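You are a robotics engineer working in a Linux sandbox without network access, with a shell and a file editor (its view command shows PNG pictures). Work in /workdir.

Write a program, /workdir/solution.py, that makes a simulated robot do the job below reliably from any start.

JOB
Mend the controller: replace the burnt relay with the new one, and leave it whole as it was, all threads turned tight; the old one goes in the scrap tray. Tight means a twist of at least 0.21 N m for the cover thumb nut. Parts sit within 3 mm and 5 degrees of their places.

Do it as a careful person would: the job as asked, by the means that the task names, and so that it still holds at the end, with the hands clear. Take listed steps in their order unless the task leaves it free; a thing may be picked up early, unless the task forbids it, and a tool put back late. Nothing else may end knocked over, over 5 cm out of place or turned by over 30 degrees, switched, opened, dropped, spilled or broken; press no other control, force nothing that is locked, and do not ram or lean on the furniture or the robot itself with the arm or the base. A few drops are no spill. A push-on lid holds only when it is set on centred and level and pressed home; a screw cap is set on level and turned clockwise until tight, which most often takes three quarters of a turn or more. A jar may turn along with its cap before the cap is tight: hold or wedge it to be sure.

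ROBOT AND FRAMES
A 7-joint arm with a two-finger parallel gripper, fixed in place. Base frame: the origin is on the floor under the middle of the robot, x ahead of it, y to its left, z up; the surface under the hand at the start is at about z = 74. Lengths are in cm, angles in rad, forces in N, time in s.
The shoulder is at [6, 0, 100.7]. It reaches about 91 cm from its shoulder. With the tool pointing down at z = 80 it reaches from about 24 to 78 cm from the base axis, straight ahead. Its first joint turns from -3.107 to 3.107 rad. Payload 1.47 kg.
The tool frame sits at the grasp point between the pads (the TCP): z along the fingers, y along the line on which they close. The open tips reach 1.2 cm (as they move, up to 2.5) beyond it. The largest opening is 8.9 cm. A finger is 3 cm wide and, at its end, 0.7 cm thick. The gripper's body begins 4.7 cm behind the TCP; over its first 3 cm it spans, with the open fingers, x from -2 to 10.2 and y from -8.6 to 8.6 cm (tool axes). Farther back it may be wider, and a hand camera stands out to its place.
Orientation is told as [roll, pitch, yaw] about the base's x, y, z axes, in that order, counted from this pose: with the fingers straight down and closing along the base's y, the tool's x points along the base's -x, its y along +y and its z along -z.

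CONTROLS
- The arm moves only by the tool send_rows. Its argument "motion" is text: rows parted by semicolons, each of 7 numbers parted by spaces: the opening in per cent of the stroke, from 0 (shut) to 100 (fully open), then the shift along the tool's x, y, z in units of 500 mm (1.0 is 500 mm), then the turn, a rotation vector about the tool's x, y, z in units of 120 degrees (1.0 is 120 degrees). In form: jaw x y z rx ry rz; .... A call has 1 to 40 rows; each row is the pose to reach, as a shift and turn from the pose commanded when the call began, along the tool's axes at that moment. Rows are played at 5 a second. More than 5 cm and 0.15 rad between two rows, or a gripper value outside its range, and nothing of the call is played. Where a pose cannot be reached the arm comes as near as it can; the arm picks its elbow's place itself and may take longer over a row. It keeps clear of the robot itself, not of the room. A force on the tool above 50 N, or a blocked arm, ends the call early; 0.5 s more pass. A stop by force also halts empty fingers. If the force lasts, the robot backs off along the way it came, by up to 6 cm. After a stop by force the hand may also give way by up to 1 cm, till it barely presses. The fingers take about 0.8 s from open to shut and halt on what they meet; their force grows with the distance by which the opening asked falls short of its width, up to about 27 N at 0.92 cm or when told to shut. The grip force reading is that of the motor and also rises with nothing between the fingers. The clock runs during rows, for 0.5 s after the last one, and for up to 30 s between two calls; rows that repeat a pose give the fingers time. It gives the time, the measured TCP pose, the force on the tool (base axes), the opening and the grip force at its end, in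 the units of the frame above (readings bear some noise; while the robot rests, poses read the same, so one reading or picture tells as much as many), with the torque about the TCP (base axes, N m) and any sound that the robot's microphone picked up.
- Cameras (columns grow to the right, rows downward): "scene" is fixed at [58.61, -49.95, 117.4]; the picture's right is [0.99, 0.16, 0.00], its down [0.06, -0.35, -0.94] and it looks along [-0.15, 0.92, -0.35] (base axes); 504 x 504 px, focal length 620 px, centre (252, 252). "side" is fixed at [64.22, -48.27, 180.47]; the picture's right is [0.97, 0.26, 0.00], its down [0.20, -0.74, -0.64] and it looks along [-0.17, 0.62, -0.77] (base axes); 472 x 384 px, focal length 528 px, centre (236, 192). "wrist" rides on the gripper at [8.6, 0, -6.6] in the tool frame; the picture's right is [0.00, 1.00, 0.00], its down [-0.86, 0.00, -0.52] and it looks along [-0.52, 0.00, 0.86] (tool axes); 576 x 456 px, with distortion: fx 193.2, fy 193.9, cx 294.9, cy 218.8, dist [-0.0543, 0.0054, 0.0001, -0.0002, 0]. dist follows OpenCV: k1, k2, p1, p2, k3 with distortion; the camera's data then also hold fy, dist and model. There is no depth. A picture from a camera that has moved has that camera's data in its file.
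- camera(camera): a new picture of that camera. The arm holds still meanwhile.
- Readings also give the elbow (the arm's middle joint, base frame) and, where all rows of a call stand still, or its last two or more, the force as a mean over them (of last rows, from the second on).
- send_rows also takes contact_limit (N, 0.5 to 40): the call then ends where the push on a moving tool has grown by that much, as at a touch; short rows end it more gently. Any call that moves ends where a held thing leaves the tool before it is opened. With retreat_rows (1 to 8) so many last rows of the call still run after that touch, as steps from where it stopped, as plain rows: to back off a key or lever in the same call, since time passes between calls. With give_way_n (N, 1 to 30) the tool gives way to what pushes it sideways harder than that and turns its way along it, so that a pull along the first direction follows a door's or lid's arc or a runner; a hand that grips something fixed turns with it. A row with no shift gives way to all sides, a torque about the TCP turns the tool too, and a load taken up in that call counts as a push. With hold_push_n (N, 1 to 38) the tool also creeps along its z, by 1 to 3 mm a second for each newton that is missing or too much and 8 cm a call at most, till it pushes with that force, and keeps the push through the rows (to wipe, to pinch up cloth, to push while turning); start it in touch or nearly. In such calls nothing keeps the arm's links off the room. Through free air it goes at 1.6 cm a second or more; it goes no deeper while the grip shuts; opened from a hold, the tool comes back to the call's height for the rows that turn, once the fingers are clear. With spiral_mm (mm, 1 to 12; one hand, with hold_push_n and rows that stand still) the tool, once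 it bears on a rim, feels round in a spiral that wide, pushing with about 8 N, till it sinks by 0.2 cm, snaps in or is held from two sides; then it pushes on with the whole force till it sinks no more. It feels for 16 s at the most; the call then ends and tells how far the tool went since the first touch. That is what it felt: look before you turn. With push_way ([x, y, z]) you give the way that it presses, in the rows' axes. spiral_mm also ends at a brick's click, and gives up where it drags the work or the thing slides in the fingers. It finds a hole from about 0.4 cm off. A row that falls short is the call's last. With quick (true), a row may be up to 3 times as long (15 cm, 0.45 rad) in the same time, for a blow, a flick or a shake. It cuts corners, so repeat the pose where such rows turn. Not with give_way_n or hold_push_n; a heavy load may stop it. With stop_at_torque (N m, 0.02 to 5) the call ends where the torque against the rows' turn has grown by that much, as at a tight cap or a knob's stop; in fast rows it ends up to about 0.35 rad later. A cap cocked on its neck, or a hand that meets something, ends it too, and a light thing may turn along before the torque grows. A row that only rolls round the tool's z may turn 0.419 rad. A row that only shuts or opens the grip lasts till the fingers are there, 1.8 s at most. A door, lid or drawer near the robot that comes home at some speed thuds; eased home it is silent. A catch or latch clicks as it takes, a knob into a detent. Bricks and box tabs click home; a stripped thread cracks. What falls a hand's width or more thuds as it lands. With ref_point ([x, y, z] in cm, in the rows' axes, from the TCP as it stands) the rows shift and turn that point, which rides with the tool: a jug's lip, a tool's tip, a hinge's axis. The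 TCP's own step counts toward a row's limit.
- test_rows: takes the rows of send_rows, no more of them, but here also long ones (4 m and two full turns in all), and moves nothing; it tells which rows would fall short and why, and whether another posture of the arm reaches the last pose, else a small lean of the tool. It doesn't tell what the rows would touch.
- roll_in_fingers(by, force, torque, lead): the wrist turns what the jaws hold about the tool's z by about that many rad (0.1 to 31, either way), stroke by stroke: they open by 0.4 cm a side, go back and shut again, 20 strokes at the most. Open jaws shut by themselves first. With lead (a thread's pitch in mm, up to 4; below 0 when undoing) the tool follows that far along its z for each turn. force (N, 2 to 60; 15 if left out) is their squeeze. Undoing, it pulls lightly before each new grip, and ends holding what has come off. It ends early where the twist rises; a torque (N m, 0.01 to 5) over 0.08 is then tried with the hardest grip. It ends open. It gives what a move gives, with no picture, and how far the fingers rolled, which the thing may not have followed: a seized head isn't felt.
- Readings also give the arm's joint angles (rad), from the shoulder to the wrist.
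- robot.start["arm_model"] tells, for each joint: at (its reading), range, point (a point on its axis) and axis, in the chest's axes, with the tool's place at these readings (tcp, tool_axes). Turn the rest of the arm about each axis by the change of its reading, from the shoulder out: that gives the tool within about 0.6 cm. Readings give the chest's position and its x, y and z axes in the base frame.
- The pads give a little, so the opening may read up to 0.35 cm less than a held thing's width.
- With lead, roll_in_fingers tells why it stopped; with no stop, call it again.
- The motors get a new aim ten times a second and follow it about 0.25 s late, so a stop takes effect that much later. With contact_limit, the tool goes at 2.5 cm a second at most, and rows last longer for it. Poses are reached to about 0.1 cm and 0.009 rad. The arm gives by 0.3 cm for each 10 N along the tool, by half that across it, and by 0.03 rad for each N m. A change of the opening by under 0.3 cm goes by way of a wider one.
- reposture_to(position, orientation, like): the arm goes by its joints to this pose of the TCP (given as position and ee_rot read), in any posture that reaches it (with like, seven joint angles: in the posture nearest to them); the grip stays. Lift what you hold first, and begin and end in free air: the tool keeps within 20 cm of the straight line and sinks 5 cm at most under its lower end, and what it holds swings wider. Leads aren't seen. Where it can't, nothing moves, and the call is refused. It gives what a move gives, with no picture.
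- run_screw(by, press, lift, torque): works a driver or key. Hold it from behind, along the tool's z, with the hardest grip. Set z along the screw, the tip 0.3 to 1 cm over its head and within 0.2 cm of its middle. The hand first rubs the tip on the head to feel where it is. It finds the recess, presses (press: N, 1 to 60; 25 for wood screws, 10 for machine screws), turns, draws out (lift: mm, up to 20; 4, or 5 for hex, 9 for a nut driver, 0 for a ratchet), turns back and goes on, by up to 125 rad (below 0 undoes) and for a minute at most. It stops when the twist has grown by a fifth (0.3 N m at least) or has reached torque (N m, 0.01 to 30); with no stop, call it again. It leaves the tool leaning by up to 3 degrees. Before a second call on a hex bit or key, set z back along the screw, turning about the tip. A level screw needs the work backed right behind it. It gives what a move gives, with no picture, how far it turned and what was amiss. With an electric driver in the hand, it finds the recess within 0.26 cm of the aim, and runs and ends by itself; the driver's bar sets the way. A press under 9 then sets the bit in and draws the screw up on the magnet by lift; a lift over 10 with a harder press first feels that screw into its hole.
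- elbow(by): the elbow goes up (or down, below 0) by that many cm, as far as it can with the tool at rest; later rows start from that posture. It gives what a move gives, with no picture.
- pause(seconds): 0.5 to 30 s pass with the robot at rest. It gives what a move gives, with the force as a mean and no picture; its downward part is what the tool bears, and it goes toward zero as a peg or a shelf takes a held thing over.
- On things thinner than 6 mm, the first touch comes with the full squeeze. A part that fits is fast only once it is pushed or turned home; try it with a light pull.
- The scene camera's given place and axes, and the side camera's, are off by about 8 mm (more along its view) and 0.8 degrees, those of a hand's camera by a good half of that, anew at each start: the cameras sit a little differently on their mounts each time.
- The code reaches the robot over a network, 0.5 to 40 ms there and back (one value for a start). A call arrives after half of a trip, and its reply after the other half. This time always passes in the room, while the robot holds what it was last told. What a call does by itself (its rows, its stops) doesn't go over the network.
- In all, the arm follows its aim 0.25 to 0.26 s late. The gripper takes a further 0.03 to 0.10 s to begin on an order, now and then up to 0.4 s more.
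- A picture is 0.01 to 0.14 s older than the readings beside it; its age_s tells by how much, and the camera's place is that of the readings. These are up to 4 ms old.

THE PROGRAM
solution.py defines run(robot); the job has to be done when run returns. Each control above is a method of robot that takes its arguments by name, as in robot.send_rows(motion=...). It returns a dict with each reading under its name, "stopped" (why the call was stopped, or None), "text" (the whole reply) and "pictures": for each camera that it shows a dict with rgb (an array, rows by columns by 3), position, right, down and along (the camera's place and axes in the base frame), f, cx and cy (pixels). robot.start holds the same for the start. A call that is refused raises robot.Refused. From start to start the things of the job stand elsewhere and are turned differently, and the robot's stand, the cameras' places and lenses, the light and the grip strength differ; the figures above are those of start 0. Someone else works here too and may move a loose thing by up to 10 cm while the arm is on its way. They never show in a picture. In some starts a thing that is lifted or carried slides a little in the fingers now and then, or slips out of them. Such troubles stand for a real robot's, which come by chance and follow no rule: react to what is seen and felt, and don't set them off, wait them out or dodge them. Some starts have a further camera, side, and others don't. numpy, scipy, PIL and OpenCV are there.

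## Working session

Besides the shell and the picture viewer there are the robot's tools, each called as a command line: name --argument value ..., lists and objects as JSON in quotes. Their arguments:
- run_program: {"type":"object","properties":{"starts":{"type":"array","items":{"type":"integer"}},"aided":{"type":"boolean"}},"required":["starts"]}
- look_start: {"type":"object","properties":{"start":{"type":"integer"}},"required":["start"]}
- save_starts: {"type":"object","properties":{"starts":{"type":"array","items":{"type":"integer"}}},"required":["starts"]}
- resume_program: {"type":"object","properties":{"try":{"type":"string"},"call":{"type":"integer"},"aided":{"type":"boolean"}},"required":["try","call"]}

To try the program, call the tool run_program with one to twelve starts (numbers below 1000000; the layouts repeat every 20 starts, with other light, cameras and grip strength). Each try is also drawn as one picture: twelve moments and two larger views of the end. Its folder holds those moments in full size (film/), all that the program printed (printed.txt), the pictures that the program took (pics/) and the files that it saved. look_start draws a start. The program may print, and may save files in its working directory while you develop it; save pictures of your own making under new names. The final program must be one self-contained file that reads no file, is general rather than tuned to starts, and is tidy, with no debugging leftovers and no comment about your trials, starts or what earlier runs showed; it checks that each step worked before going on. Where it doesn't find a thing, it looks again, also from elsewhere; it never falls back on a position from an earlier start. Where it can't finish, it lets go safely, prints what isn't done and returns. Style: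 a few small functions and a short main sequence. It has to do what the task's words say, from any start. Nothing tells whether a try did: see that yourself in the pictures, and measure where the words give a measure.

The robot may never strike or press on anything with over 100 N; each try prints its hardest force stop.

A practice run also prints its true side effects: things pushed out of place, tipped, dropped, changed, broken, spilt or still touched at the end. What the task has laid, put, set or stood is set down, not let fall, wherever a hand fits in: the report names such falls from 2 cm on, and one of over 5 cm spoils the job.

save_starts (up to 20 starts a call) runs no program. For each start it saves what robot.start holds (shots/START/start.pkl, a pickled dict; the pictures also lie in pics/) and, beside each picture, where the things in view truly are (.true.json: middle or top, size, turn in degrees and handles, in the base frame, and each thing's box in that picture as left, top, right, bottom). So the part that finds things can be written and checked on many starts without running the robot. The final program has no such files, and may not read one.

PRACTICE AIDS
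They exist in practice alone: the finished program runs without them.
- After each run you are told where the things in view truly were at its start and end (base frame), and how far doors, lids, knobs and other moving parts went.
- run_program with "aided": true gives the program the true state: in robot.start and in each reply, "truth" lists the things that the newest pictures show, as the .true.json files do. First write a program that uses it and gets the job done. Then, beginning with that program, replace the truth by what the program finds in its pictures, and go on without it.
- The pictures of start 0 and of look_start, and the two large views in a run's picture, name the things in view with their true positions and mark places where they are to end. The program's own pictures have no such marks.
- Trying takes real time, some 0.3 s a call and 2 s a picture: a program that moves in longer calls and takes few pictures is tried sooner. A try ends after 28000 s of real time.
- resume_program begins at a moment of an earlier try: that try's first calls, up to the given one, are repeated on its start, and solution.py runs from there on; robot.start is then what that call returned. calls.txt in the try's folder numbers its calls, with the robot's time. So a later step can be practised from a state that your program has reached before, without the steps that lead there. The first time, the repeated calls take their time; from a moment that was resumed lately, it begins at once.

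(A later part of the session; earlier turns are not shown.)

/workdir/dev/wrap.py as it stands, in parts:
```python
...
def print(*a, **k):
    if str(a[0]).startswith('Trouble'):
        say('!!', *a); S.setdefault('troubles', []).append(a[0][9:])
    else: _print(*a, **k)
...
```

```bash
cd /workdir; sed -n 315,620p solution.py
```

```text
            side = corners[np.roll(ring, -1)] - corners[ring]
            count = np.ceil(12 * norm(side, axis=1) / (norm(side, axis=1).sum() + .01) ** .5 + 1e-6).astype(int)
            which = np.repeat(np.arange(len(ring)), count)
            share = (np.arange(len(which)) - (count.cumsum() - count)[which] + .5) / count[which]
            points.append(corners[ring][which] + share[:, None] * side[which])
            sides.append(side[which])
            inks += [ink] * len(which)
        points = np.concatenate(points)
        uv = self.pixels(points, T)
        along = self.pixels(points + 1e-3 * np.concatenate(sides), T) - uv
        normals = along[:, ::-1] * [-1, 1] / (norm(along, axis=1, keepdims=True) + 1e-12)
        seen = (sample(self.clear, uv[None])[0] > 0) & ~behind(part.solid, moved(inv(T), self.pose[:3, 3]), points)
        return points[seen], uv[seen], normals[seen], np.float32(inks)[seen]

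    def edges(self, uv, normals, inks, reach):
        """How many pixels along each normal the colour sets in, and how clearly, from 0 to 1."""
        steps = np.arange(-reach - 2, reach + 2.1, .5)
        line = sample(self.channels, uv[:, None] + steps[:, None] * normals[:, None])
        rise, toned = (((v[:, 4:] - v[:, :-4]) * inks[:, None]).sum(2).clip(0) for v in (line, 16 * np.sqrt(line + 4)))
        steps, inner = steps[2:-2], toned[:, 1:-1]
        peaks = inner * (inner >= toned[:, :-2]) * (inner > toned[:, 2:])
        best = (np.sqrt(peaks) * np.exp(-(steps[1:-1] / reach) ** 2)).argmax(1)
        near = rise ** 3 * (abs(steps - steps[best + 1, None]) < 1.6) + 1e-9
        return near @ steps / near.sum(1), (peaks[np.arange(len(uv)), best] / 15).clip(0, 1)


def sample(image, uv):
    return cv2.remap(image, np.float32(uv.clip(-9, 9999)), None, cv2.INTER_LINEAR)


def fit(part, guess, views, slack, reach, rounds=6, axes=np.eye(4), lens_slack=np.zeros(6)):
    """Draws the part's outline onto the edges in the views; gives its pose, a score and a correction of the lens.

    The slack tells how far the pose may be off along and about the axes; the reach, how far off edges are sought.
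    """
    frame = pose(*guess[:3, 3] - axes[:3, 3]) @ axes
    sigma, p = np.r_[slack, lens_slack], np.zeros(12)
    free = np.flatnonzero(sigma)
    nudges, prior = 1e-4 * np.eye(12)[free], sigma[free] ** -2.

    def placed(p, view=None):
        T = frame @ pose(*p[:6]) @ inv(frame) @ guess
        return view.pose @ inv(view.pose @ pose(*p[6:])) @ T if view and lens_slack.any() else T

    for k in range(rounds):
        rows = []
        for view in views:
            points, uv, normals, inks = view.outline(part, placed(p, view))
            if len(points) < 8:
                return guess, 0., np.eye(4)
            pixels = max(2, round(reach * .6 ** k * view.focal[0] / norm(guess[:3, 3] - view.pose[:3, 3])))
            slopes = [((view.pixels(points, placed(p + nudge, view)) - uv) * normals).sum(1) / 1e-4 for nudge in nudges]
            rows.append([*view.edges(uv, normals, inks, pixels), *slopes])
        gap, weight, *slopes = np.hstack(rows)
        J, step = np.transpose(slopes), np.zeros(len(free))
        for width in (pixels, pixels / 2, pixels / 4):
            w = weight / (1 + ((gap - J @ step) / width) ** 2) ** 2
            step = np.linalg.solve(J.T * w @ J + np.diag(prior), J.T * w @ gap - prior * p[free])
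        p[free] += step
    return placed(p), np.mean(weight * np.exp(-(gap - J @ step) ** 2 / 2)), pose(*p[6:])


def refine(part, guess, views, slack=LOOSE, reach=.8, axes=np.eye(4)):
    """Fits the large patches first and then all; gives the pose and its score."""
    large = replace(part, patches=part.patches[:2]) if len(part.patches) > 9 else part
    T = fit(large, guess, views, slack, reach, axes=axes)[0]
    return fit(part, T, views, slack, .2, 2, axes)[:2]


def guesses(part, view, levels):
    """Poses in which the part, resting at one of these heights, would account for a blob of its marks."""
    mark = part.patches[0][0]
    size = np.ptp(mark, axis=0).max()
    borders = cv2.findContours(view.mask(part), cv2.RETR_LIST, cv2.CHAIN_APPROX_NONE)[0]
    for level, rest in itertools.product(levels, part.rests):
        rest = pose(z=level - moved(rest, part.corners)[:, 2].min()) @ rest
        middle = moved(rest, mark.mean(0))
        for blob in (border[:, 0] for border in borders if len(border) > min(24, 5 * size)):
            (x, y), sides, angle = cv2.minAreaRect(np.float32(view.on_level(blob, middle[2])[:, :2]))
            for turn in np.linspace(0, 360, max(1, part.turns), endpoint=False) if .4 < max(sides) / size < 1.9 else ():
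                yield pose(x, y, rz=np.radians(angle + 90 * (sides[1] > sides[0]) + turn)) @ pose(*-middle[:2]) @ rest


def detect(part, views, levels, allowed, slack, known=()):
    """The part's best pose in these views, or None, and by how much its score is better than need be."""
    def marked(T):
        return np.mean([view.stands_out(part, T) for view in views])

    def best(fits, count):
        return sorted(fits, key=lambda found: found[1] + .5 * marked(found[0]))[-count:]

    reach = min(2, .3 * part.span)
    starts = best(((T, 0) for T in guesses(part, views[-1], levels) if allowed(T)), 32)
    rough = best((fit(part, T, views, slack, reach, 4)[:2] for T, _ in starts), 6)
    fits = (refine(part, T, views, slack, reach) for T in [T for T, _ in rough] + list(known))
    found = [(T, score - part.good) for T, score in fits if score > part.good and marked(T) > .3 and allowed(T)]
    return best(found, 1)[0] if found else (None, -1)


def resting(part, T, place):
    """The part set down on this place in several headings, and tilted a little from T to bring a face down."""
    axis, most = (abs(T[2, :3]).argmax(), .35) if part.rests[1:] else (2, .7)   # a flat part on its edge has to topple
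    turn = tilt(T[:3, axis], [0, 0, 1])
    T = pose(0, 0, 0, *turn * most / max(most, norm(turn))) @ T
    T = pose(*-moved(T, part.solid.mean(0))[:2], -moved(T, part.corners)[:, 2].min()) @ T
    return [place @ pose(rz=k * QUARTER / 2 - heading(T)) @ T for k in range(0, 8, {COVER: 8, BAR: 4}.get(part, 1))]


# ---------------------------------------------------------------- moving

class Arm:
    def __init__(self, robot):
        self.robot, self.holding = robot, 0     # the width of what is held
        self.twist = 0.                         # the wrist's angle when the hand stands upright and faces outwards
        self.note(robot.start)
        self.opening = self.width

    def note(self, reply):
        self.tool = pose(*reply['position'], *Rotation.from_euler('xyz', reply['ee_rot']).as_rotvec()) @ DOWN
        self.width, self.joints, self.text = reply['gripper_width'], reply['joint angles'], reply['text']
        self.wrist = self.joints[6]
        if self.tool[2, 2] < -.95:
            self.twist = self.wrist - azimuth(self.tool) + heading(self.tool)
        if self.holding and (self.width < self.holding - .45 or 'left the tool' in self.text):
            self.holding = 0
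            raise Retry('it slipped out of the fingers')
        return reply['stopped']

    def twisted(self):
        return abs(self.joints[2]) + abs(self.joints[4]) > 1.2

    def motion(self, rows):
        """The text for rows of six numbers, each relative to the pose at which they begin."""
        jaw, scale = min(100, self.opening / .089), np.repeat([50, np.radians(120)], 3)
        return '; '.join(' '.join(f'{x:.6f}' for x in [jaw, *row / scale]) for row in np.array(rows))

    def play(self, rows, **guard):
        """Plays rows; tells whether the guard ended them."""
        stopped = self.note(self.robot.send_rows(motion=self.motion(rows), **guard))
        if stopped and not guard:
            raise Retry(stopped)
        return bool(stopped)

    def fingers(self, opening):
        self.opening, self.holding = opening, 0
        self.play(np.zeros((2, 6)))

    def turn_to(self, target):
        """The turn about the vertical that keeps the wrist off its stops, and the upright wrist's angle after it."""
        now, wrist = (wrap(self.twist + azimuth(T) - heading(T)) for T in (self.tool, target))
        return wrap(azimuth(target) - azimuth(self.tool)) + now - wrist, wrist

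    def path(self, target, step, angle=.14):
        """Poses from here to the target. A leaning hand stands upright while it makes a wide turn."""
        turn = self.turn_to(target)[0]
        stops = [np.r_[T[:3, 3], heading(self.tool) + by, numbers(inv(upright(T)) @ T)[3:]]
                 for T, by in ((self.tool, 0), (target, turn))]
        if abs(turn) > .3:
            stops[1:1] = [stop * [1, 1, 1, 1, 0, 0, 0] for stop in stops if norm(stop[4:]) > .2]
        legs = [np.linspace(a, b, int(max(norm((b - a)[:3]) / step, norm((b - a)[3:], 1) / angle)) + 2)[1:]
                for a, b in zip(stops, stops[1:])]
        return [pose(*p[:3], rz=p[3]) @ DOWN @ pose(0, 0, 0, *p[4:]) for p in np.concatenate([stops[:1]] + legs)]

    def move(self, target, step=3., **guard):
        """Goes straight towards the target and comes to rest; tells whether the guard ended the move."""
        path = self.path(target, step)
        for k in range(0, len(path) - 1, 20):
            rows = [numbers(inv(path[k]) @ T) for T in path[k + 1:k + 21]]
            stopped = self.play(rows + rows[-1:] * 2 * (k + 21 >= len(path)), **guard)
            if stopped or 'out of reach' in self.text:
                break
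        return stopped

    def rise(self, by, step=3., **guard):
        return self.move(pose(z=by) @ self.tool, step, **guard)

    def reaches(self, target):
        rows = [numbers(inv(self.tool) @ T) for T in self.path(target, 30, 1)[1:]]
        for before, row in zip(rows, rows[1:]):
            if before[3:] @ row[3:] < -2:       # the turn has passed half a circle
                row[3:] *= 1 - 2 * np.pi / norm(row[3:])
        return (abs(self.turn_to(target)[1]) < 3.05
                and 'every row is in reach' in self.robot.test_rows(motion=self.motion(rows))['text'])

    def settle(self, target, lever=0.):
        """Creeps onto the target till a point that far from the tool is well within a millimetre."""
        for _ in range(6):
            error = numbers(inv(self.tool) @ target)
            if norm(error[:3]) > 2 or norm(error[3:]) > .1:
                raise Retry('the hand does not get there')
            if norm(error[:2]) + lever * abs(error[5]) < .06 + .002 * lever and norm(error[3:5]) < .012:
                return
            self.play([.7 * error] * 3)

    def roll(self, wrist, pitch=0., rate=.41, **guard):
        """Turns the wrist to this angle, clockwise from above as it grows, following a thread of this pitch."""
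        angles = np.linspace(0, wrist - self.wrist, int(abs(wrist - self.wrist) / rate) + 2)[1:]
        return self.play([[0, 0, pitch * a / (2 * np.pi), 0, 0, a] for a in angles], **guard)

    def regrip(self, wrist):
        """Lets go of a nut on its thread, turns the hand to this angle and grips again."""
        self.fingers(3.7)
        self.roll(wrist)
        self.fingers(0)

    def tighten(self):
        """Turns a nut tight; tells whether it bore the twist. Less is asked of fingers that slide on it."""
        for torque in (.3, .25):
            self.note(self.robot.roll_in_fingers(by=6, lead=10 * PITCH, torque=torque))
            if 'twist' in self.text:
                return True
        return False

    def comes_off(self):
        """Pulls lightly at what is in the fingers; if it holds, the hand goes back."""
        height = self.tool[2, 3]
        if self.rise(.8, .2, contact_limit=4):
            self.rise(height - self.tool[2, 3])
            return False
        return True


# ---------------------------------------------------------------- the bench: where things are, and handling them

class Bench:
    def __init__(self, robot):
        self.robot, self.arm = robot, Arm(robot)
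        self.calibration = ()                       # of the hand's camera: its mount and the table's grey
        self.case = pose(rz=azimuth(self.arm.tool)) @ pose(50, 0, TABLE, rz=-QUARTER)   # a guess, till it is found
        self.slot = None                            # the burnt relay's x in the case
        self.where, self.fitted = {}, set()         # the parts' poses, and the parts that are in their seats
        self.clutter = None                         # the points of the table that are not bare
        self.part, self.held = None, None           # the part that was taken, and its pose in the tool's frame
        self.failed, self.misses = [], 0            # the grips that came to nothing, and how many did in a row

    def at(self, *place, **turn):
        """A pose told in the frame of the controller's case."""
        return self.case @ pose(*place, **turn)

    def middle(self, part, T):
        """The place of a part's middle in the case's frame."""
        return moved(inv(self.case) @ T, part.solid.mean(0))

    def floor(self, part, T):
        """The height of the floor under a part in this pose: that of the case, the tray or the table."""
        def within(block, frame):
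            return gaps(block, [moved(inv(frame) @ T, part.solid.mean(0))])[0] < .01
        if within(SHELL, self.case):
            return CASE_FLOOR
        return TRAY_FLOOR * (part is not TRAY and TRAY in self.where and within(TUB * [.9, .9, 1.5], self.where[TRAY]))

    def others(self, part):
        """The poses and the blocks of all other known things."""
        return [(T, block) for other, T in self.where.items() if other is not part
                for block in (walls(TUB) if other is TRAY else [other.corners])]

    def neighbours(self):
        """The blocks of the relays that stay in the case."""
        return [BODY * [1.1, 1.1, 1] + [x, 0, RELAY_Z + .1] for x in SLOT_XS if x != self.slot]

    def picture(self):
        return self.robot.camera(camera='wrist')['pictures']['wrist']

    def look(self, place=None):
        """A view of the hand's camera: from here, or from as near to this pose of the tool as is well in reach."""
        if place is not None:
            if self.arm.twisted() and not self.arm.holding:
                self.unwind()
            self.travel(pose(*place[:2, 3] * min(0, 71 / norm(place[:2, 3]) - 1)) @ place)
        return View(self.picture(), self.arm.width, *self.calibration)

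    def look_from(self, x, y, z=21, facing=-QUARTER):
        """A picture with the camera over this place of the case's frame and the tool at this height."""
        return self.look(self.at(x, y, z, rz=facing) @ DOWN @ pose(-LENS[0, 3]))

    def travel(self, target):
        """Up, across, and down as far towards the target as is clear of the things on the table."""
        arm, points, part = self.arm, hand_points(self.arm.width), self.arm.holding and self.part
        if part:
            points = np.r_[points, moved(self.held, part.corners)]
        swept = np.concatenate([moved(inv(self.case) @ pose(z=self.case[2, 3] - T[2, 3]) @ T, points)
                                for T in arm.path(target, 2)])
        safe = 1.5 + 2 * min(1, norm((target - arm.tool)[:2, 3]) / 10) - swept[:, 2].min()
        for T, block in self.others(part) + [(self.case, SHELL * [1, 1, STUD_TOP / RIM])]:
            block = moved(inv(self.case) @ T, block)
            over = gaps(block[:, :2], swept[:, :2]) < (3 if part else 99)    # a held part is kept low where it can be
            safe = max(safe, block[:, 2].max() - swept[over, 2].min(initial=99))
        safe += self.case[2, 3] + (2.4 if part and part is not BAR else 1.2)
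        if arm.tool[2, 3] < safe - .4:
            arm.rise(safe - arm.tool[2, 3], 2)
        arm.move(pose(z=max(0, safe - target[2, 3])) @ target, 2.5 if arm.holding else 4)

    def unwind(self):
        """Brings the elbow up, and the arm back to its plain posture if it has twisted itself."""
        self.arm.note(self.robot.elbow(by=20))
        if self.arm.twisted():
            self.arm.rise(self.case[2, 3] + 33 - self.arm.tool[2, 3])
            x, y, z = self.at(0, -10, 33)[:3, 3]
            like = [np.arctan2(y, x), 0, 0, 2, 0, 2, 0]
            outwards = [0, 0, wrap(like[0] + np.pi)]
            self.arm.note(self.robot.reposture_to(position=[x, y, z], orientation=outwards, like=like))

    def obstacles(self, part):
        """The poses and the blocks of all that may be in the way of the hand or the part."""
        return [(self.case, block) for block in WALLS + FIXTURES + self.neighbours() + BACKDROP] + self.others(part)
```

```bash
cd /workdir; sed -n 620,890p solution.py
```

```text
    def cramped(self, tool, width, part):
        """How cramped the hand is round the part. A wall before the lens counts a little, a thing in the jaws much."""
        obstacles, half = self.obstacles(part), width / 2 + .8
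        eye, tip = moved(inv(self.case) @ tool, [LENS[:3, 3], [0, 0, TIP]])
        blind = any(behind(wall, eye, tip[None])[0] for wall in WALLS)
        jaws = [moved(tool, box([-.6, 0, .6], [y], [TIP - .2])) for y in (-half, half)]
        astride = barred(*jaws, obstacles).any()
        return crowding(moved(tool, hand_points(2 * half)), obstacles + self.failed) + blind + 20 * astride

    def choose(self, options, part, needed=True):
        """Of options (tool pose, width, cost), the one with the most room for the hand; in reach, if needed."""
        def cost(option):
            tool, width, extra = option[:3]
            turn, wrist = np.abs(self.arm.turn_to(tool))
            outwards = tool[:2, 2] @ tool[:2, 3] / norm(tool[:2, 3])        # the wrist leans best to the side
            strain = 2 * abs(outwards - .15) + .03 * (turn + wrist) + max(0, wrist - 2.6)
            return self.cramped(tool, width, part) + extra + strain
        options = sorted(options, key=cost)
        for option in options:
            if self.arm.reaches(option[0]):
                return option
        if needed or not options:
            raise Retry(f'the {part.name} is out of reach')
        return options[0]

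    def grips(self, part, T, lean=0.):
        """The options for taking a part that lies at T; a leaning hand leans towards the part's top end."""
        middle, size = part.hold

        def grip(y, z, along=0., aside=0., depth=2.4):
            axes = np.transpose([np.cross(y, z), y, z])
            half = abs(z @ T[:3, :3]) @ size / 2
            placed = pose(*moved(T, middle), *Rotation.from_matrix(axes).as_rotvec())
            return placed @ pose(along + 1.5 * (part is BAR), aside, min(depth - min(half, 2.5), half - .17) - TIP)

        if not part.turns:
            for angle, along in itertools.product(np.arange(36) * np.pi / 18, (0, .9)):
                yield grip(self.at(rz=angle)[:3, 1], DOWN[:3, 2], along), size[0] + 1.2 * (abs(T[2, 2]) < .7), along
            return
        alongs = size.max() * np.array([0, .17, -.17, .33, -.33])
        shifts = box([0], [0], [2.4]) if part in self.fitted else box(alongs, (0, .45, -.45), (2.4, 1.3))
        along_walls = [] if lean else [*self.case[:3, :2].T]
        across = [T[:3, 1]] if part in LONG else [*T[:3, :3].T] + along_walls
        for y, sign in itertools.product(across, (1, -1)):
            y, shares = sign * y, abs(y @ T[:3, :3])
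            z = -T[:3, 2] * np.sign(T[2, 2]) if part is COVER else y * y[2] - [0, 0, 1]
            if part is BAR:                     # too narrow for its roll to be seen
                z = T[:3, 0] * T[2, 0] - [0, 0, 1]
                y = sign * np.cross(T[:3, 0], z) / norm(z)
            if abs(y[2]) > .72:
                continue
            tool = grip(y, z / norm(z))
            if lean and shares[2] < .5 and tool[:3, 0] @ T[:3, 2] < .5:
                yield pose(z=self.case[2, 3] + 3 - tool[2, 3]) @ tool @ pose(-2.2, ry=lean), shares @ size, 0
            oddness = .4 * (shares[1] < .7) + 2 * abs(y[2]) + (1 + 5 * (shares.sum() - 1)) * (shares.sum() > 1.001)
            for shift in () if lean else shifts:
                off_centre = 1.2 * sum(shift != shifts[0]) + 3 * abs(shift[0]) / size.max()
                yield grip(y, z / norm(z), *shift), shares @ size, oddness + off_centre
                if not (shift[1] or part in self.fitted or part in LONG):      # the fingers barely clear it
                    yield grip(y, z / norm(z), *shift), shares @ size - 1, oddness + off_centre + 1.5

    def plausible(self, part, T, view, flat):
        """Whether the part could be there and in sight, and not be mistaken for another thing."""
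        x, y, z = middle = self.middle(part, T)
        over_case = gaps(SHELL[:, :2], middle[None, :2])[0] < (12 if part in LONG else .5)
        on_table = abs(x) < (44 if part in LONG else 49) and -22 < y < (20 if part is TRAY or abs(x) > 32 else 11.5)
        if not (on_table and norm(T[:2, 3]) < 80 and -1 < z < (12 if over_case else 4.5)):
            return False
        if part in LONG:
            return part is COVER or T[:3, 0] @ self.case[:3, 0] > -.05     # the bar's ends look alike
        gap = moved(inv(self.case) @ T, part.corners)[:, 2].min() - self.floor(part, T)
        if part.turns and (abs(gap) > .1 if flat else gap < -.4):
            return False
        rivals = {HOLDER} if part is BURNT else set() if part.turns else {*PARKING, HOLDER} - {part}
        if any(gaps(other.solid, [moved(inv(S) @ self.case, middle)])[0] < 1
               for other, S in self.where.items() if other in rivals):
            return False
        if not over_case:
            return not behind(SHELL, moved(inv(self.case), view.pose[:3, 3]), middle[None])[0]
        if not part.turns:
            return z > RIM
        return self.slot is not None and all(norm([x - slot, y]) > 2.5 for slot in SLOT_XS if slot != self.slot)

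    def spot(self, part, views, known=()):
        """The part's pose in these views, or None. It is taken to lie flat unless it clearly does not."""
        def search(look, heights, slack, known):
            levels = self.case[2, 3] + np.array(heights)
            return detect(look, views, levels, lambda T: self.plausible(part, T, views[-1], look is part), slack, known)

        for view, block in itertools.product(views, self.neighbours() if part in RELAYS else ()):
            view.hide(block, self.case)
        floors = [0, TRAY_FLOOR, CASE_FLOOR] if part in RELAYS else [0] if part.turns else [0, LID]
        flat, margin = search(part, floors, FLAT, [T for T in known if abs(T[2, :3]).max() > .9999])
        if margin > .1 and not self.floor(part, flat):
            return flat
        if part.turns:
            rests = [pose(0, 0, 0, *turn * (1 if part.rests[1:] else .17)) for turn in TUMBLES]
            tumbled = replace(part, rests=rests, turns=min(part.turns, 2))
            askew, better = search(tumbled, np.arange(0, 8, 1.5), LOOSE, known)
        else:
            askew, better = search(DIM_NUT, [0, LID], FLAT, []) if flat is None else (None, -1)
        return askew if better > margin + .1 else flat

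    def inspect(self, part, T):
        """Two pictures of the part from close by: from its side and over its grip, or from within the case's walls."""
        if self.floor(part, T) == CASE_FLOOR:
            x, y, _ = self.middle(part, T)
            self.arm.opening = 5
            return [self.look_from(max(x - 4, -12) - 6 * (part in LONG), .6 * y, 13, 0),
                    self.look_from(.9 * x, min(y + 5, 7), 13)]
        grip, width, _ = self.choose(self.grips(part, T), part, needed=False)
        hover = pose(z=6) @ upright(grip)
        aside = max((hover @ pose(-5, y) for y in (7, -7)), key=lambda S: norm((S - self.at(y=20))[:2, 3]))
        self.arm.opening = max(width + 1.6, 5)
        return [self.look(aside), self.look(hover)]

    def measure_case(self):
        """Measures the case's pose anew; the parts that are fitted go with it."""
        shape, before = SHUT_CASE if COVER in self.fitted else CASE, self.case
        views = [self.look_from(-6, 0, 17, 0), self.look_from(0, 3, 17)]
        for spread in ([0], [-8, -4, 0, 4, 8]):
            fits = [refine(shape, self.at(*shift), views, FLAT, 2.5) for shift in box(spread, spread, [0])]
            case, score = max(fits, key=lambda found: found[1])
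            if score > shape.good:
                self.case = case
                self.where.update({part: case @ inv(before) @ self.where[part] for part in self.fitted})
                return views
        raise Retry('the case is not to be seen')

    def find(self, part):
        """Looks for the part where it was last, then from all over the bench, and measures it from close by."""
        if part in self.fitted:
            self.measure_case()
            return self.where[part]
        last = self.where.get(part)
        near = moved(inv(self.case), last[:3, 3])[:2] if last is not None else (26, 3)
        lookouts = sorted(LOOKOUTS, key=lambda place: norm(np.subtract(place, near)))
        known = [last] * (last is not None)
        sightings = (self.spot(part, [self.look_from(x, y, 21, facing)], known)
                     for facing in (-QUARTER, 0) for x, y in lookouts)
        for T in itertools.chain(known, sightings):
            for _ in range(3):
                if T is None:
                    break
                self.where[part] = T
                seen = self.spot(part, self.inspect(part, T), [T])
                if seen is not None and norm((seen - T)[:2, 3]) < 3:
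                    self.where[part] = seen
                    return seen
                T = self.spot(part, [self.look()]) if seen is None else seen
        raise Retry(f'the {part.name} is not to be seen')

    def grasp(self, part, lean=0.):
        """Finds the part, puts the open fingers round it and shuts them."""
        arm, T = self.arm, self.find(part)
        grip, width, _ = self.choose(self.grips(part, T, lean), part)
        if part not in self.fitted:
            wedged = self.cramped(grip, width, part) * (part in RELAYS and self.floor(part, T) == CASE_FLOOR)
            if ((wedged > 6 or self.misses > 3) and self.drag(part, T)) or wedged > 12:
                raise Retry(f'the fingers have no room round the {part.name}')
        arm.opening = width + 1.6
        self.failed.append((grip, box([-1, 1], [-arm.opening / 2, arm.opening / 2], [1, 3])))
        self.misses += 1
        self.travel(grip)
        arm.settle(pose(z=arm.tool[2, 3] - grip[2, 3]) @ grip)
        if arm.move(grip, .6, contact_limit=4):
            depth = TIP - moved(inv(grip) @ T, part.solid)[:, 2].min()
            if arm.tool[2, 3] + .15 - grip[2, 3] > .55 * depth:
                raise Retry(f'something is in the way of the {part.name}')
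            grip = pose(z=arm.tool[2, 3] + .15 - grip[2, 3]) @ grip
            arm.rise(.15)
        arm.settle(grip, 10 * (part in LONG))
        if self.misses == 1 and part not in self.fitted and not self.floor(part, T):
            seen, score = refine(part.look(T), T, [self.look()], FLAT * [1, 1, 0, 0, 0, .02], .4)
            if score < .6 * part.good or part.apart(seen, T) > .5:
                self.failed = []
                raise Retry(f'the {part.name} has moved')
        self.shut_on(part, T)

    def shut_on(self, part, T):
        """Shuts the fingers on the part that lies at T, checks its width and notes how it sits in them."""
        arm, (middle, size) = self.arm, part.hold
        arm.fingers(0)
        held = inv(arm.tool) @ T
        shares = abs(held[1, :3])
        snug, skew = size[shares.argmax()], shares @ size
        if T[2, 2] > .98:
            least, most = snug, skew if part in RELAYS else snug
        else:
            least, most = np.ptp(part.solid, axis=0).min(), skew + 1 if part.turns else part.span + 2
        if not least - .35 < arm.width < most + .35:
            raise Retry(f'the fingers missed the {part.name}')
        x, y, z = moved(held, middle)
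        squared = bool(part.turns) and arm.width < snug + .35       # the fingers have turned it onto its faces
        self.held = pose(x, 0, z, *tilt(held[:3, shares.argmax()], [0, 1, 0]) * squared) @ pose(-x, -y, -z) @ held
        if part.look(T) is DIM_NUT:
            self.held = pose(x, 0, z) @ LIES[1 if arm.width < 2 else 2] @ pose(z=-.7)

    def drag(self, part, T):
        """Presses on a part and drags it to where the fingers have more room; tells whether it found such a way."""
        def hardship(S):
            return min(self.cramped(tool, width, part) + extra for tool, width, extra in self.grips(part, S))

        arm, obstacles, now, options = self.arm, self.obstacles(part), hardship(T), []
        core = moved(T, box(*np.linspace(part.solid.min(0) + .4, part.solid.max(0) - .4, 5).T))
        top = pose(*core[core[:, 2] > core[:, 2].max() - .8].mean(0) + [0, 0, TIP], rz=heading(self.case))
        presses = [top @ pose(rz=k * QUARTER) @ DOWN for k in range(4)]
        for angle in np.arange(8) * QUARTER / 2:
            way = 3 * self.at(rz=angle)[:3, 0]
            free = barred(core, core + way, obstacles).sum() <= barred(core, core, obstacles).sum()
            then = hardship(pose(*way) @ T) if free else now
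            if then < now - 2:
                options += [(tool, -1.6, then + self.cramped(pose(*way) @ tool, -1.6, part), way) for tool in presses]
        if not options:
            return False
        tool, _, _, way = self.choose(options, part)
        self.failed, self.misses = [], 0
        arm.fingers(0)
        self.travel(tool)
        if arm.move(pose(z=-1) @ tool, .6, contact_limit=3):
            arm.play(np.outer(np.linspace(0, 1, 13), [*way @ arm.tool[:3, :3], 0, 0, 0]), hold_push_n=3, give_way_n=4)
        self.let_go()
        return True

    def lift(self, part):
        """Lifts the part that is in the fingers off its place."""
        self.arm.holding, self.part = self.arm.width, part
        self.fitted.discard(part)
        if self.arm.rise(2.5, .5, contact_limit=30):
            self.arm.fingers(self.arm.width + 1.6)
            raise Retry(f'the {part.name} is caught')
        self.failed, self.misses = [], 0

    def take(self, part, lean=0.):
        self.grasp(part, lean)
        self.lift(part)

    def has_slid(self):
        """Looks how the part sits in the fingers, and tells whether that has changed."""
        part, tool, view = self.part, self.arm.tool, self.look()
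        long, look, before = part in LONG, part if part.turns else DIM_NUT, tool @ self.held
        clear = long or part is RELAY           # of the dark parts only a slide along the fingers can be seen
        slack = np.array([1, .1, 1, .005, .2, .02] if clear else [.01, .1, 1, .005, .005, .005])
        slides = box((0, -2.5, 2.5, -5, 5) if long else [0], (0, .7, 1.4), (0, -.25, .25) if clear else [0])
        kept, score = refine(look, before, [view], slack * [.03, .3, .03, 1, .02, 1], .15, tool)
        fits = [refine(look, tool @ pose(x, 0, z, ry=turn) @ self.held, [view], slack, 1.5 if long else .6, tool)
                for x, z, turn in slides]
        slid, better = max(fits, key=lambda found: found[1])
        if better > max(score + .15, look.good):
            kept = slid
        elif clear and score < .33:
            raise Retry(f'the {part.name} has swung round in the fingers')
        if long or part.apart(kept, before) > .25:
            self.held = inv(tool) @ kept
        return part.apart(kept, before) > .25

    def carry(self, targets):
        """Brings the held part over the handiest of these poses, and gives that pose."""
        for _ in range(3):
            target = self.choose([(T @ inv(self.held), self.arm.width, 0) for T in targets], self.part)[0] @ self.held
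            self.travel(target @ inv(self.held))
            if not self.has_slid():
                break
        return target

    def lower(self, target, beyond=.8):
        """Lowers the held part onto the target till it touches; gives how far above the target it then is."""
        arm, goal = self.arm, target @ inv(self.held)
        if not arm.move(pose(z=2.8) @ goal, .6, contact_limit=4):
            arm.settle(pose(z=2.8) @ goal, 10 * (self.part in LONG))
```

View /workdir/runs/032_start113/film.png

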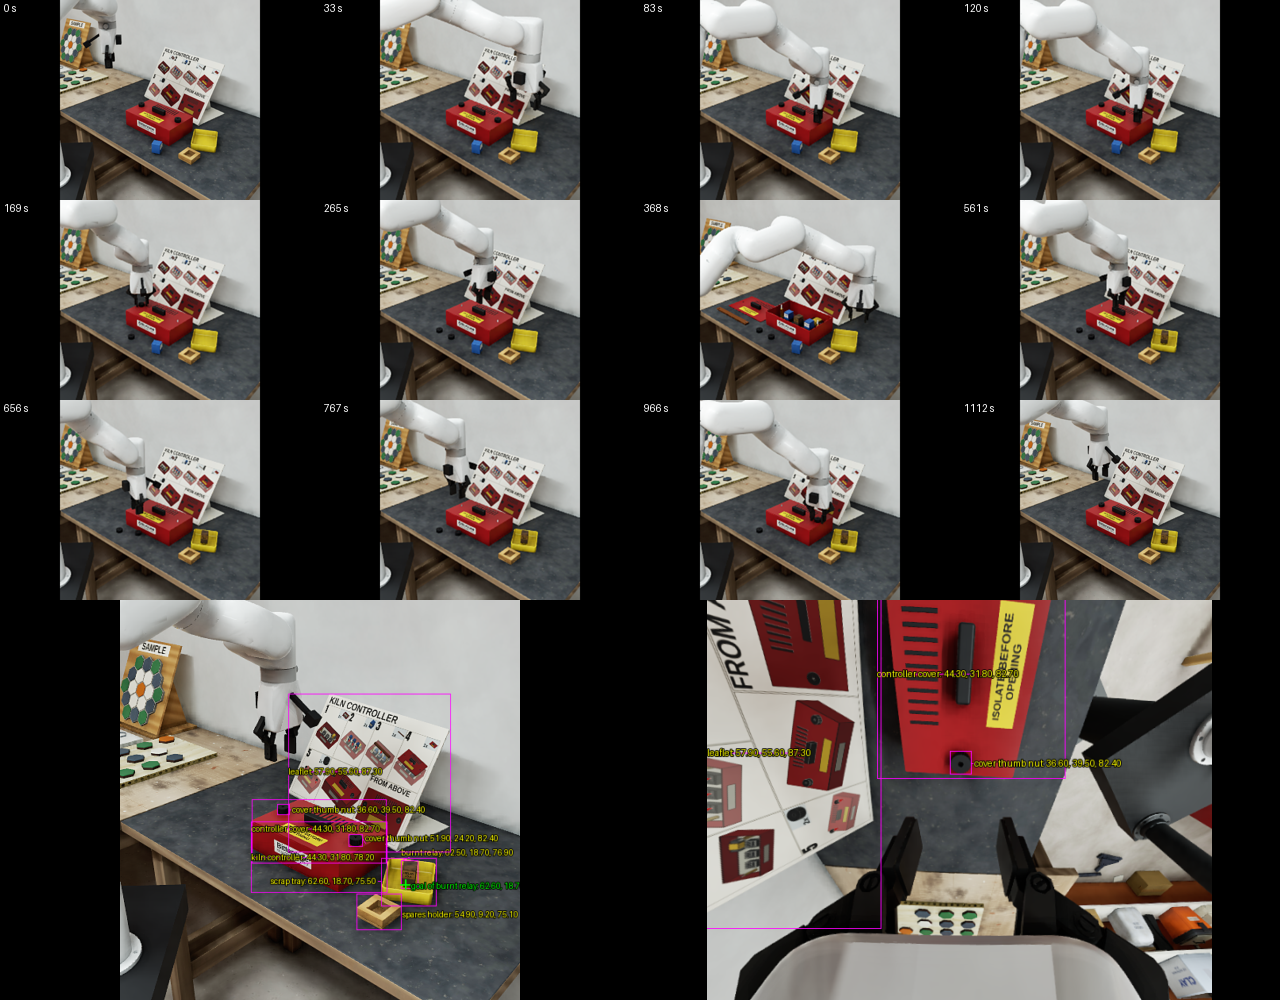

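```bash
cd /workdir/runs; ls 032_start113 032_start113/film; for d in 032_start1*; do echo == $d; grep -n "roll_in_fingers" $d/calls.txt | cut -c1-330; done; cat 032_start113/printed.txt
```

```text
032_start113:
calls.txt
film
film.png
pics
printed.txt
solution.py

032_start113/film:
00_0s.png
01_33s.png
02_83s.png
03_120s.png
04_169s.png
05_265s.png
06_368s.png
07_561s.png
08_656s.png
09_767s.png
10_966s.png
11_1112s.png
== 032_start112
432:432 705.9 s roll_in_fingers
504:504 833.7 s roll_in_fingers
== 032_start113
612:612 965.9 s roll_in_fingers
613:613 980.8 s roll_in_fingers
680:680 1104.8 s roll_in_fingers
== 032_start114
461:461 755.2 s roll_in_fingers
524:524 877.8 s roll_in_fingers
== 032_start115
411:411 670.3 s roll_in_fingers
476:476 802.2 s roll_in_fingers
== 032_start116
441:441 719.7 s roll_in_fingers
513:513 853.9 s roll_in_fingers
== 032_start117
415:415 673.9 s roll_in_fingers
484:484 800.2 s roll_in_fingers
== 032_start118
495:495 803.0 s roll_in_fingers
560:560 927.4 s roll_in_fingers
== 032_start119
618:618 989.4 s roll_in_fingers
682:682 1107.4 s roll_in_fingers
== 032_start120
400:400 646.4 s roll_in_fingers
473:473 779.2 s roll_in_fingers
== 032_start121
408:408 663.1 s roll_in_fingers
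477:477 791.5 s roll_in_fingers
== 032_start122
449:449 731.1 s roll_in_fingers
517:517 856.7 s roll_in_fingers
== 032_start123
413:413 660.1 s roll_in_fingers
479:479 782.4 s roll_in_fingers
Trouble: it slipped out of the fingers
Trouble: something is in the way of the right thumb nut
Trouble: something is in the way of the right thumb nut
Trouble: something is in the way of the right thumb nut
Trouble: something is in the way of the right thumb nut
Trouble: the fingers have no room round the right thumb nut
The controller is mended.
```

```bash
cd /workdir; sed -n 540,622p runs/032_start113/calls.txt | tr '\n' ';' | cut -c1-3000; echo; cat > solution.py <<'E'
def run(robot):
    print('START', robot.start['text'][:900])
    for torque in (.3, .25, .3):
        r = robot.roll_in_fingers(by=6, lead=1, torque=torque)
        print(torque, r['text'][:900])
E
```

```text
540 808.6 s test_rows;541 809.7 s test_rows;542 811.2 s send_rows;543 815.3 s send_rows;544 820.2 s send_rows;545 823.3 s send_rows;546 824.4 s send_rows;547 826.5 s send_rows;548 828.3 s send_rows;549 829.4 s send_rows;550 830.3 s send_rows;551 832.5 s send_rows;552 833.6 s send_rows;553 834.9 s send_rows;554 835.7 s elbow;555 839.1 s send_rows;556 839.1 s camera;557 842.4 s send_rows;558 842.5 s camera;559 844.0 s send_rows;560 844.0 s camera;561 844.2 s test_rows;562 846.3 s send_rows;563 846.4 s camera;564 847.9 s send_rows;565 847.9 s camera;566 848.3 s test_rows;567 852.8 s send_rows;568 854.2 s send_rows;569 855.3 s send_rows;570 856.4 s send_rows;571 857.5 s send_rows;572 858.7 s send_rows;573 864.2 s send_rows;574 864.2 s camera;575 865.5 s send_rows;576 867.7 s send_rows;577 867.7 s test_rows;578 869.6 s send_rows;579 873.0 s send_rows;580 873.0 s camera;581 875.4 s send_rows;582 877.0 s send_rows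;583 880.3 s send_rows;584 881.4 s send_rows;585 884.3 s send_rows;586 885.4 s send_rows;587 886.5 s send_rows;588 887.6 s send_rows;589 890.5 s send_rows;590 891.9 s send_rows;591 894.8 s send_rows;592 895.9 s send_rows;593 898.9 s send_rows;594 900.0 s send_rows;595 903.0 s send_rows;596 904.1 s send_rows;597 907.2 s send_rows;598 908.5 s send_rows;599 911.5 s send_rows;600 912.6 s send_rows;601 915.5 s send_rows;602 916.8 s send_rows;603 919.8 s send_rows;604 920.9 s send_rows;605 923.8 s send_rows;606 925.0 s send_rows;607 927.9 s send_rows;608 929.0 s send_rows;609 932.1 s send_rows;610 933.2 s send_rows;611 935.7 s send_rows;612 965.9 s roll_in_fingers;613 980.8 s roll_in_fingers;614 981.9 s send_rows;615 984.1 s send_rows;616 985.2 s send_rows;617 986.3 s send_rows;618 986.3 s camera;619 987.2 s elbow;620 989.9 s send_rows;621 989.9 s camera;622 993.3 s send_rows;
```

resume_program --try "032_start113" --call 611

```text
start 113: the program ran to its end; ended at 1000 s after 3 calls; force stops 0; side effects: none; picture: runs/033_start113/film.png
truly, at the start (base frame, cm): controller cover middle [44.3, 31.8, 82.7], turned -45.0 degrees; relay middle [42.7, 13.0, 76.5], turned -113.0 degrees; cover thumb nut middle [36.6, 39.5, 82.4], turned -45.0 degrees; cover thumb nut middle [51.9, 24.2, 82.4], turned -45.0 degrees; scrap tray top [62.6, 18.7, 74.4], turned -107.0 degrees; kiln controller middle [44.3, 31.8, 78.2], turned -45.0 degrees; leaflet middle [57.9, 55.6, 87.3], turned -54.0 degrees
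truly, at the end (base frame, cm): controller cover middle [44.2, 31.9, 82.7], turned -46.0 degrees; relay middle [44.3, 31.8, 77.8], turned -45.0 degrees; cover thumb nut middle [26.7, 29.8, 74.7], turned 16.0 degrees; cover thumb nut middle [51.9, 24.2, 82.4], turned -46.0 degrees; burnt relay middle [62.5, 18.7, 76.9], turned -17.0 degrees; scrap tray top [62.6, 18.7, 74.4], turned -107.0 degrees; kiln controller middle [44.3, 31.8, 78.2], turned -45.0 degrees; scrap tray middle [62.6, 18.7, 75.5], turned -107.0 degrees; spares holder middle [54.9, 9.2, 75.1], turned -45.0 degrees; leaflet middle [57.9, 55.6, 87.3], turned -54.0 degrees
START t: 935.7
position: [51.94, 24.24, 84.21]
ee_rot: [0.0, 0.0, -2.412]
ft_force: [-1.0, 1.0, -0.9]
moment: [-0.03, 0.0, 0.01]
gripper_width: 2.75
finger_force: 23.6
joint angles: [0.354, 0.323, 0.14, 2.012, -0.061, 0.812, -0.201]
elbow: [19.02, 5.74, 126.83]
joints allow a turn about the tool's z of: [4.014, -3.491]
chest position: [-0.0, -0.01, 100.7]
chest axes: [[1.0, 0.0, 0.0], [0.0, 1.0, 0.0], [0.0, 0.0, 1.0]]
stopped in row 6: the torque grew by the amount asked; the commanded pose is now the measured one
0.3 t: 967.6
position: [51.86, 24.13, 84.21]
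ee_rot: [0.0, 0.0, 1.007]
ft_force: [0.0, -0.1, 0.1]
mean force: [-0.15, 0.12, 0.07]
moment: [-0.01, 0.01, 0.03]
gripper_width: 4.17
finger_force: 0.1
joint angles: [0.885, 0.344, -0.428, 2.014, 0.192, 0.82, 2.484]
elbow: [16.92, 9.9, 126.68]
chest position: [-0.0, -0.01, 100.7]
chest axes: [[1.0, 0.0, 0.0], [0.0, 1.0, 0.0], [0.0, 0.0, 1.0]]
fingers rolled: 6.004
strokes: 5
0.25 t: 979.8
position: [51.85, 24.14, 84.22]
ee_rot: [-0.002, 0.0, 0.736]
ft_force: [-0.6, -0.2, -0.3]
mean force: [0.11, 0.13, -0.22]
moment: [-0.03, 0.01, 0.01]
gripper_width: 4.11
finger_force: 0.1
joint angles: [0.922, 0.351, -0.464, 2.012, 0.209, 0.824, 2.744]
elbow: [16.83, 10.32, 126.48]
chest position: [-0.0, -0.01, 100.7]
chest axes: [[1.0, 0.0, 0.0], [0.0, 1.0, 0.0], [0.0, 0.0, 1.0]]
fingers rolled: 0.035
strokes: 2
stopped: the twist at the wrist rose to the torque asked for
0.3 t: 999.8
position: [51.86, 24.16, 84.25]
ee_rot: [0.002, 0.002, -2.641]
ft_force: [-0.2, 0.8, 0.0]
mean force: [0.14, 0.32, -0.08]
moment: [0.06, -0.02, -0.02]
gripper_width: 4.11
finger_force: 0.1
joint angles: [0.49, 0.314, -0.007, 2.019, 0.002, 0.806, -0.017]
elbow: [18.28, 6.5, 126.72]
chest position: [-0.0, -0.01, 100.7]
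chest axes: [[1.0, 0.0, 0.0], [0.0, 1.0, 0.0], [0.0, 0.0, 1.0]]
fingers rolled: 0.017
strokes: 2
stopped: the twist at the wrist rose to the torque asked for
```

```bash
cd /workdir; cat > solution.py <<'E'
import numpy as np
def nut(robot):
    r = robot.camera(camera='scene')
    return [(t.get('middle'), t.get('turn', t.get('turned'))) for t in r['truth'] if 'nut' in t['name']] , r
def run(robot):
    print('START', robot.start['text'][:1200])
    n, r = nut(robot)
    print([t for t in r['truth'] if 'nut' in t['name']])
    j = robot.start['joint angles'][6]
    w = robot.start['gripper_width']/.089
    k = int(abs(j)/.4)+1
    robot.send_rows(motion='; '.join(f'{w} 0 0 0 0 0 {-j*(i+1)/k/2.0944}' for i in range(k)))
    r = robot.pause(seconds=1); print('open', r['moment'])
    r = robot.send_rows(motion='0 0 0 0 0 0 0; 0 0 0 0 0 0 0'); print('shut', r['moment'], r['gripper_width'], r['finger_force'])
    for i in range(28):
        r = robot.send_rows(motion='; '.join(['0 0 0 0 0 0 %f' % (.02/2.0944)]*3))
        ms = [robot.pause(seconds=.5)['moment'][2] for _ in range(4)]
        print(i, r['ee_rot'][2], round(np.mean(ms), 3), nut(robot)[0] if i % 2 else '')
E
```

```text
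(no output)
```

resume_program --try "032_start113" --call 613 --aided true

```text
start 113: the program ran to its end; ended at 1130 s after 158 calls; force stops 0; side effects: kc cover is still touched; kc nut1 is still touched; picture: runs/034_start113/film.png
truly, at the start (base frame, cm): controller cover middle [44.3, 31.8, 82.7], turned -45.0 degrees; relay middle [42.7, 13.0, 76.5], turned -113.0 degrees; cover thumb nut middle [36.6, 39.5, 82.4], turned -45.0 degrees; cover thumb nut middle [51.9, 24.2, 82.4], turned -45.0 degrees; scrap tray top [62.6, 18.7, 74.4], turned -107.0 degrees; kiln controller middle [44.3, 31.8, 78.2], turned -45.0 degrees; leaflet middle [57.9, 55.6, 87.3], turned -54.0 degrees
truly, at the end (base frame, cm): controller cover middle [44.3, 31.8, 82.7], turned -46.0 degrees; cover thumb nut middle [26.7, 29.8, 74.7], turned 16.0 degrees; cover thumb nut middle [51.9, 24.2, 82.4], turned -49.0 degrees; burnt relay middle [62.5, 18.7, 76.9], turned -17.0 degrees; scrap tray top [62.6, 18.7, 74.4], turned -107.0 degrees; kiln controller middle [44.3, 31.8, 78.2], turned -45.0 degrees; scrap tray middle [62.6, 18.7, 75.5], turned -107.0 degrees; spares holder middle [54.9, 9.2, 75.1], turned -45.0 degrees; leaflet middle [57.9, 55.6, 87.3], turned -54.0 degrees
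START t: 980.8
position: [51.85, 24.14, 84.22]
ee_rot: [0.002, 0.0, -1.929]
ft_force: [-0.2, 0.1, -0.9]
mean force: [-0.28, -0.08, 0.13]
moment: [-0.02, -0.02, -0.01]
gripper_width: 4.17
finger_force: 0.0
joint angles: [0.518, 0.314, -0.035, 2.019, 0.012, 0.806, -0.737]
elbow: [18.25, 6.8, 126.93]
chest position: [-0.0, -0.01, 100.7]
chest axes: [[1.0, 0.0, 0.0], [0.0, 1.0, 0.0], [0.0, 0.0, 1.0]]
fingers rolled: 0.646
strokes: 2
stopped: the twist at the wrist rose to the torque asked for
[{'name': 'cover thumb nut', 'centre': [26.7, 29.8, 74.7], 'size': [2.8, 2.8, 1.4], 'yaw': 16.0, 'tilt': 0, 'foot_top_z': [74.0, 75.4]}, {'name': 'cover thumb nut', 'centre': [51.9, 24.2, 82.4], 'size': [2.8, 2.8, 1.4], 'yaw': -33.0, 'tilt': 0, 'foot_top_z': [81.7, 83.1]}]
open [-0.04, -0.02, -0.01]
shut [0.19, 0.03, 0.05] 2.82 23.7
0 -2.683 0.055 
1 -2.705 0.08 [(None, None), (None, None)]
2 -2.721 0.068 
3 -2.742 0.06 [(None, None), (None, None)]
4 -2.766 0.153 
5 -2.783 -0.018 [(None, None), (None, None)]
6 -2.803 0.02 
7 -2.822 0.033 [(None, None), (None, None)]
8 -2.845 -0.035 
9 -2.864 -0.01 [(None, None), (None, None)]
10 -2.887 -0.137 
11 -2.906 0.01 [(None, None), (None, None)]
12 -2.922 -0.005 
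13 -2.944 0.08 [(None, None), (None, None)]
14 -2.962 0.02 
15 -2.979 0.05 [(None, None), (None, None)]
16 -3.002 0.082 
17 -3.023 0.048 [(None, None), (None, None)]
18 -3.047 0.068 
19 -3.065 0.048 [(None, None), (None, None)]
20 -3.086 0.07 
21 -3.103 0.04 [(None, None), (None, None)]
22 -3.127 0.072 
23 3.14 0.108 [(None, None), (None, None)]
24 3.119 0.095 
25 3.098 0.09 [(None, None), (None, None)]
26 3.082 0.083 
27 3.061 0.07 [(None, None), (None, None)]
```

```bash
cd /workdir; cat > dev/tq.py <<'E'
import numpy as np
def nut(robot):
    r = robot.camera(camera='wrist')
    p = np.array(r['position'])
    ts = sorted([t for t in r['truth'] if 'nut' in t['name']], key=lambda t: np.linalg.norm(np.array(t['centre']) - p))
    return (ts[0]['yaw'], ts[0]['centre'], ts[0]['tilt']) if ts else None
def run(robot):
    print('START', robot.start['position'], robot.start['text'].splitlines()[-3:], nut(robot))
    j = robot.start['joint angles'][6]
    w = 45
    k = int(abs(j)/.4)+1
    robot.send_rows(motion=f'{w} 0 0 0 0 0 0;{w} 0 0 0 0 0 0')
    robot.send_rows(motion='; '.join(f'{w} 0 0 0 0 0 {-j*(i+1)/k/2.0944}' for i in range(k)))
    r = robot.send_rows(motion=f'{w} 0 0 -.005 0 0 0;{w} 0 0 -.005 0 0 0')
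    c = np.array(nut(robot)[1]); d = c - np.array(r['position']); a = r['ee_rot'][2]
    dx, dy = -(d[0]*np.cos(a) + d[1]*np.sin(a)), -d[0]*np.sin(a) + d[1]*np.cos(a)
    r = robot.send_rows(motion=';'.join([f'{w} {dx/50} {dy/50} 0 0 0 0']*3))
    print('centred', r['position'], nut(robot))
    for tq in (.1, .14, .18, .21, .24, .27, .3, .33):
        r0 = robot.send_rows(motion='0 0 0 0 0 0 0; 0 0 0 0 0 0 0; 0 0 0 0 0 0 0')
        r = robot.send_rows(motion='; '.join('0 0 0 0 0 0 %f' % (.015*(i+1)/2.0944) for i in range(40)), stop_at_torque=tq)
        print(tq, 'rolled', round(r0['ee_rot'][2]-r['ee_rot'][2], 3), r0['moment'], r['moment'], r['ft_force'], r['stopped'], end=' ')
        robot.send_rows(motion=f'{w} 0 0 0 0 0 0;{w} 0 0 0 0 0 0')
        print(nut(robot))
E
cp dev/tq.py solution.py
```

```text
(no output)
```

resume_program --try "032_start113" --call 613 --aided true

```text
start 113: the program crashed; ended at 981 s after 1 calls; force stops 0; side effects: none; picture: runs/035_start113/film.png
truly, at the start (base frame, cm): controller cover middle [44.3, 31.8, 82.7], turned -45.0 degrees; relay middle [42.7, 13.0, 76.5], turned -113.0 degrees; cover thumb nut middle [36.6, 39.5, 82.4], turned -45.0 degrees; cover thumb nut middle [51.9, 24.2, 82.4], turned -45.0 degrees; scrap tray top [62.6, 18.7, 74.4], turned -107.0 degrees; kiln controller middle [44.3, 31.8, 78.2], turned -45.0 degrees; leaflet middle [57.9, 55.6, 87.3], turned -54.0 degrees
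truly, at the end (base frame, cm): controller cover middle [44.3, 31.8, 82.7], turned -46.0 degrees; cover thumb nut middle [26.7, 29.8, 74.7], turned 16.0 degrees; cover thumb nut middle [51.9, 24.2, 82.4], turned -33.0 degrees; burnt relay middle [62.5, 18.7, 76.9], turned -17.0 degrees; scrap tray top [62.6, 18.7, 74.4], turned -107.0 degrees; kiln controller middle [44.3, 31.8, 78.2], turned -45.0 degrees; scrap tray middle [62.6, 18.7, 75.5], turned -107.0 degrees; spares holder middle [54.9, 9.2, 75.1], turned -45.0 degrees; leaflet middle [57.9, 55.6, 87.3], turned -54.0 degrees
Traceback (most recent call last):
  File "solution.py", line 8, in run
    print('START', robot.start['position'], robot.start['text'].splitlines()[-3:], nut(robot))
                                                                                   ~~~^^^^^^^
  File "solution.py", line 4, in nut
    p = np.array(r['position'])
                 ~^^^^^^^^^^^^
KeyError: 'position'
```

resume_program --try "032_start113" --call 611 --aided true

```text
start 113: the program crashed; ended at 936 s after 1 calls; force stops 0; side effects: kc cover is still touched; kc nut1 is still touched; picture: runs/036_start113/film.png
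truly, at the start (base frame, cm): controller cover middle [44.3, 31.8, 82.7], turned -45.0 degrees; relay middle [42.7, 13.0, 76.5], turned -113.0 degrees; cover thumb nut middle [36.6, 39.5, 82.4], turned -45.0 degrees; cover thumb nut middle [51.9, 24.2, 82.4], turned -45.0 degrees; scrap tray top [62.6, 18.7, 74.4], turned -107.0 degrees; kiln controller middle [44.3, 31.8, 78.2], turned -45.0 degrees; leaflet middle [57.9, 55.6, 87.3], turned -54.0 degrees
truly, at the end (base frame, cm): controller cover middle [44.3, 31.8, 82.7], turned -45.0 degrees; cover thumb nut middle [26.7, 29.8, 74.7], turned 16.0 degrees; cover thumb nut middle [51.9, 24.2, 82.5], turned 2.0 degrees; burnt relay middle [62.5, 18.7, 76.9], turned -17.0 degrees; scrap tray top [62.6, 18.7, 74.4], turned -107.0 degrees; kiln controller middle [44.3, 31.8, 78.2], turned -45.0 degrees; scrap tray middle [62.6, 18.7, 75.5], turned -107.0 degrees; spares holder middle [54.9, 9.2, 75.1], turned -45.0 degrees; leaflet middle [57.9, 55.6, 87.3], turned -54.0 degrees
Traceback (most recent call last):
  File "solution.py", line 8, in run
    print('START', robot.start['position'], robot.start['text'].splitlines()[-3:], nut(robot))
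                                                                                   ~~~^^^^^^^
  File "solution.py", line 4, in nut
    p = np.array(r['position'])
                 ~^^^^^^^^^^^^
KeyError: 'position'
```

```bash
cd /workdir; sed -i "s/p = np.array(r\['position'\])/p = np.array(robot.start['position'])/" dev/tq.py; cp dev/tq.py solution.py
```

```text
(no output)
```

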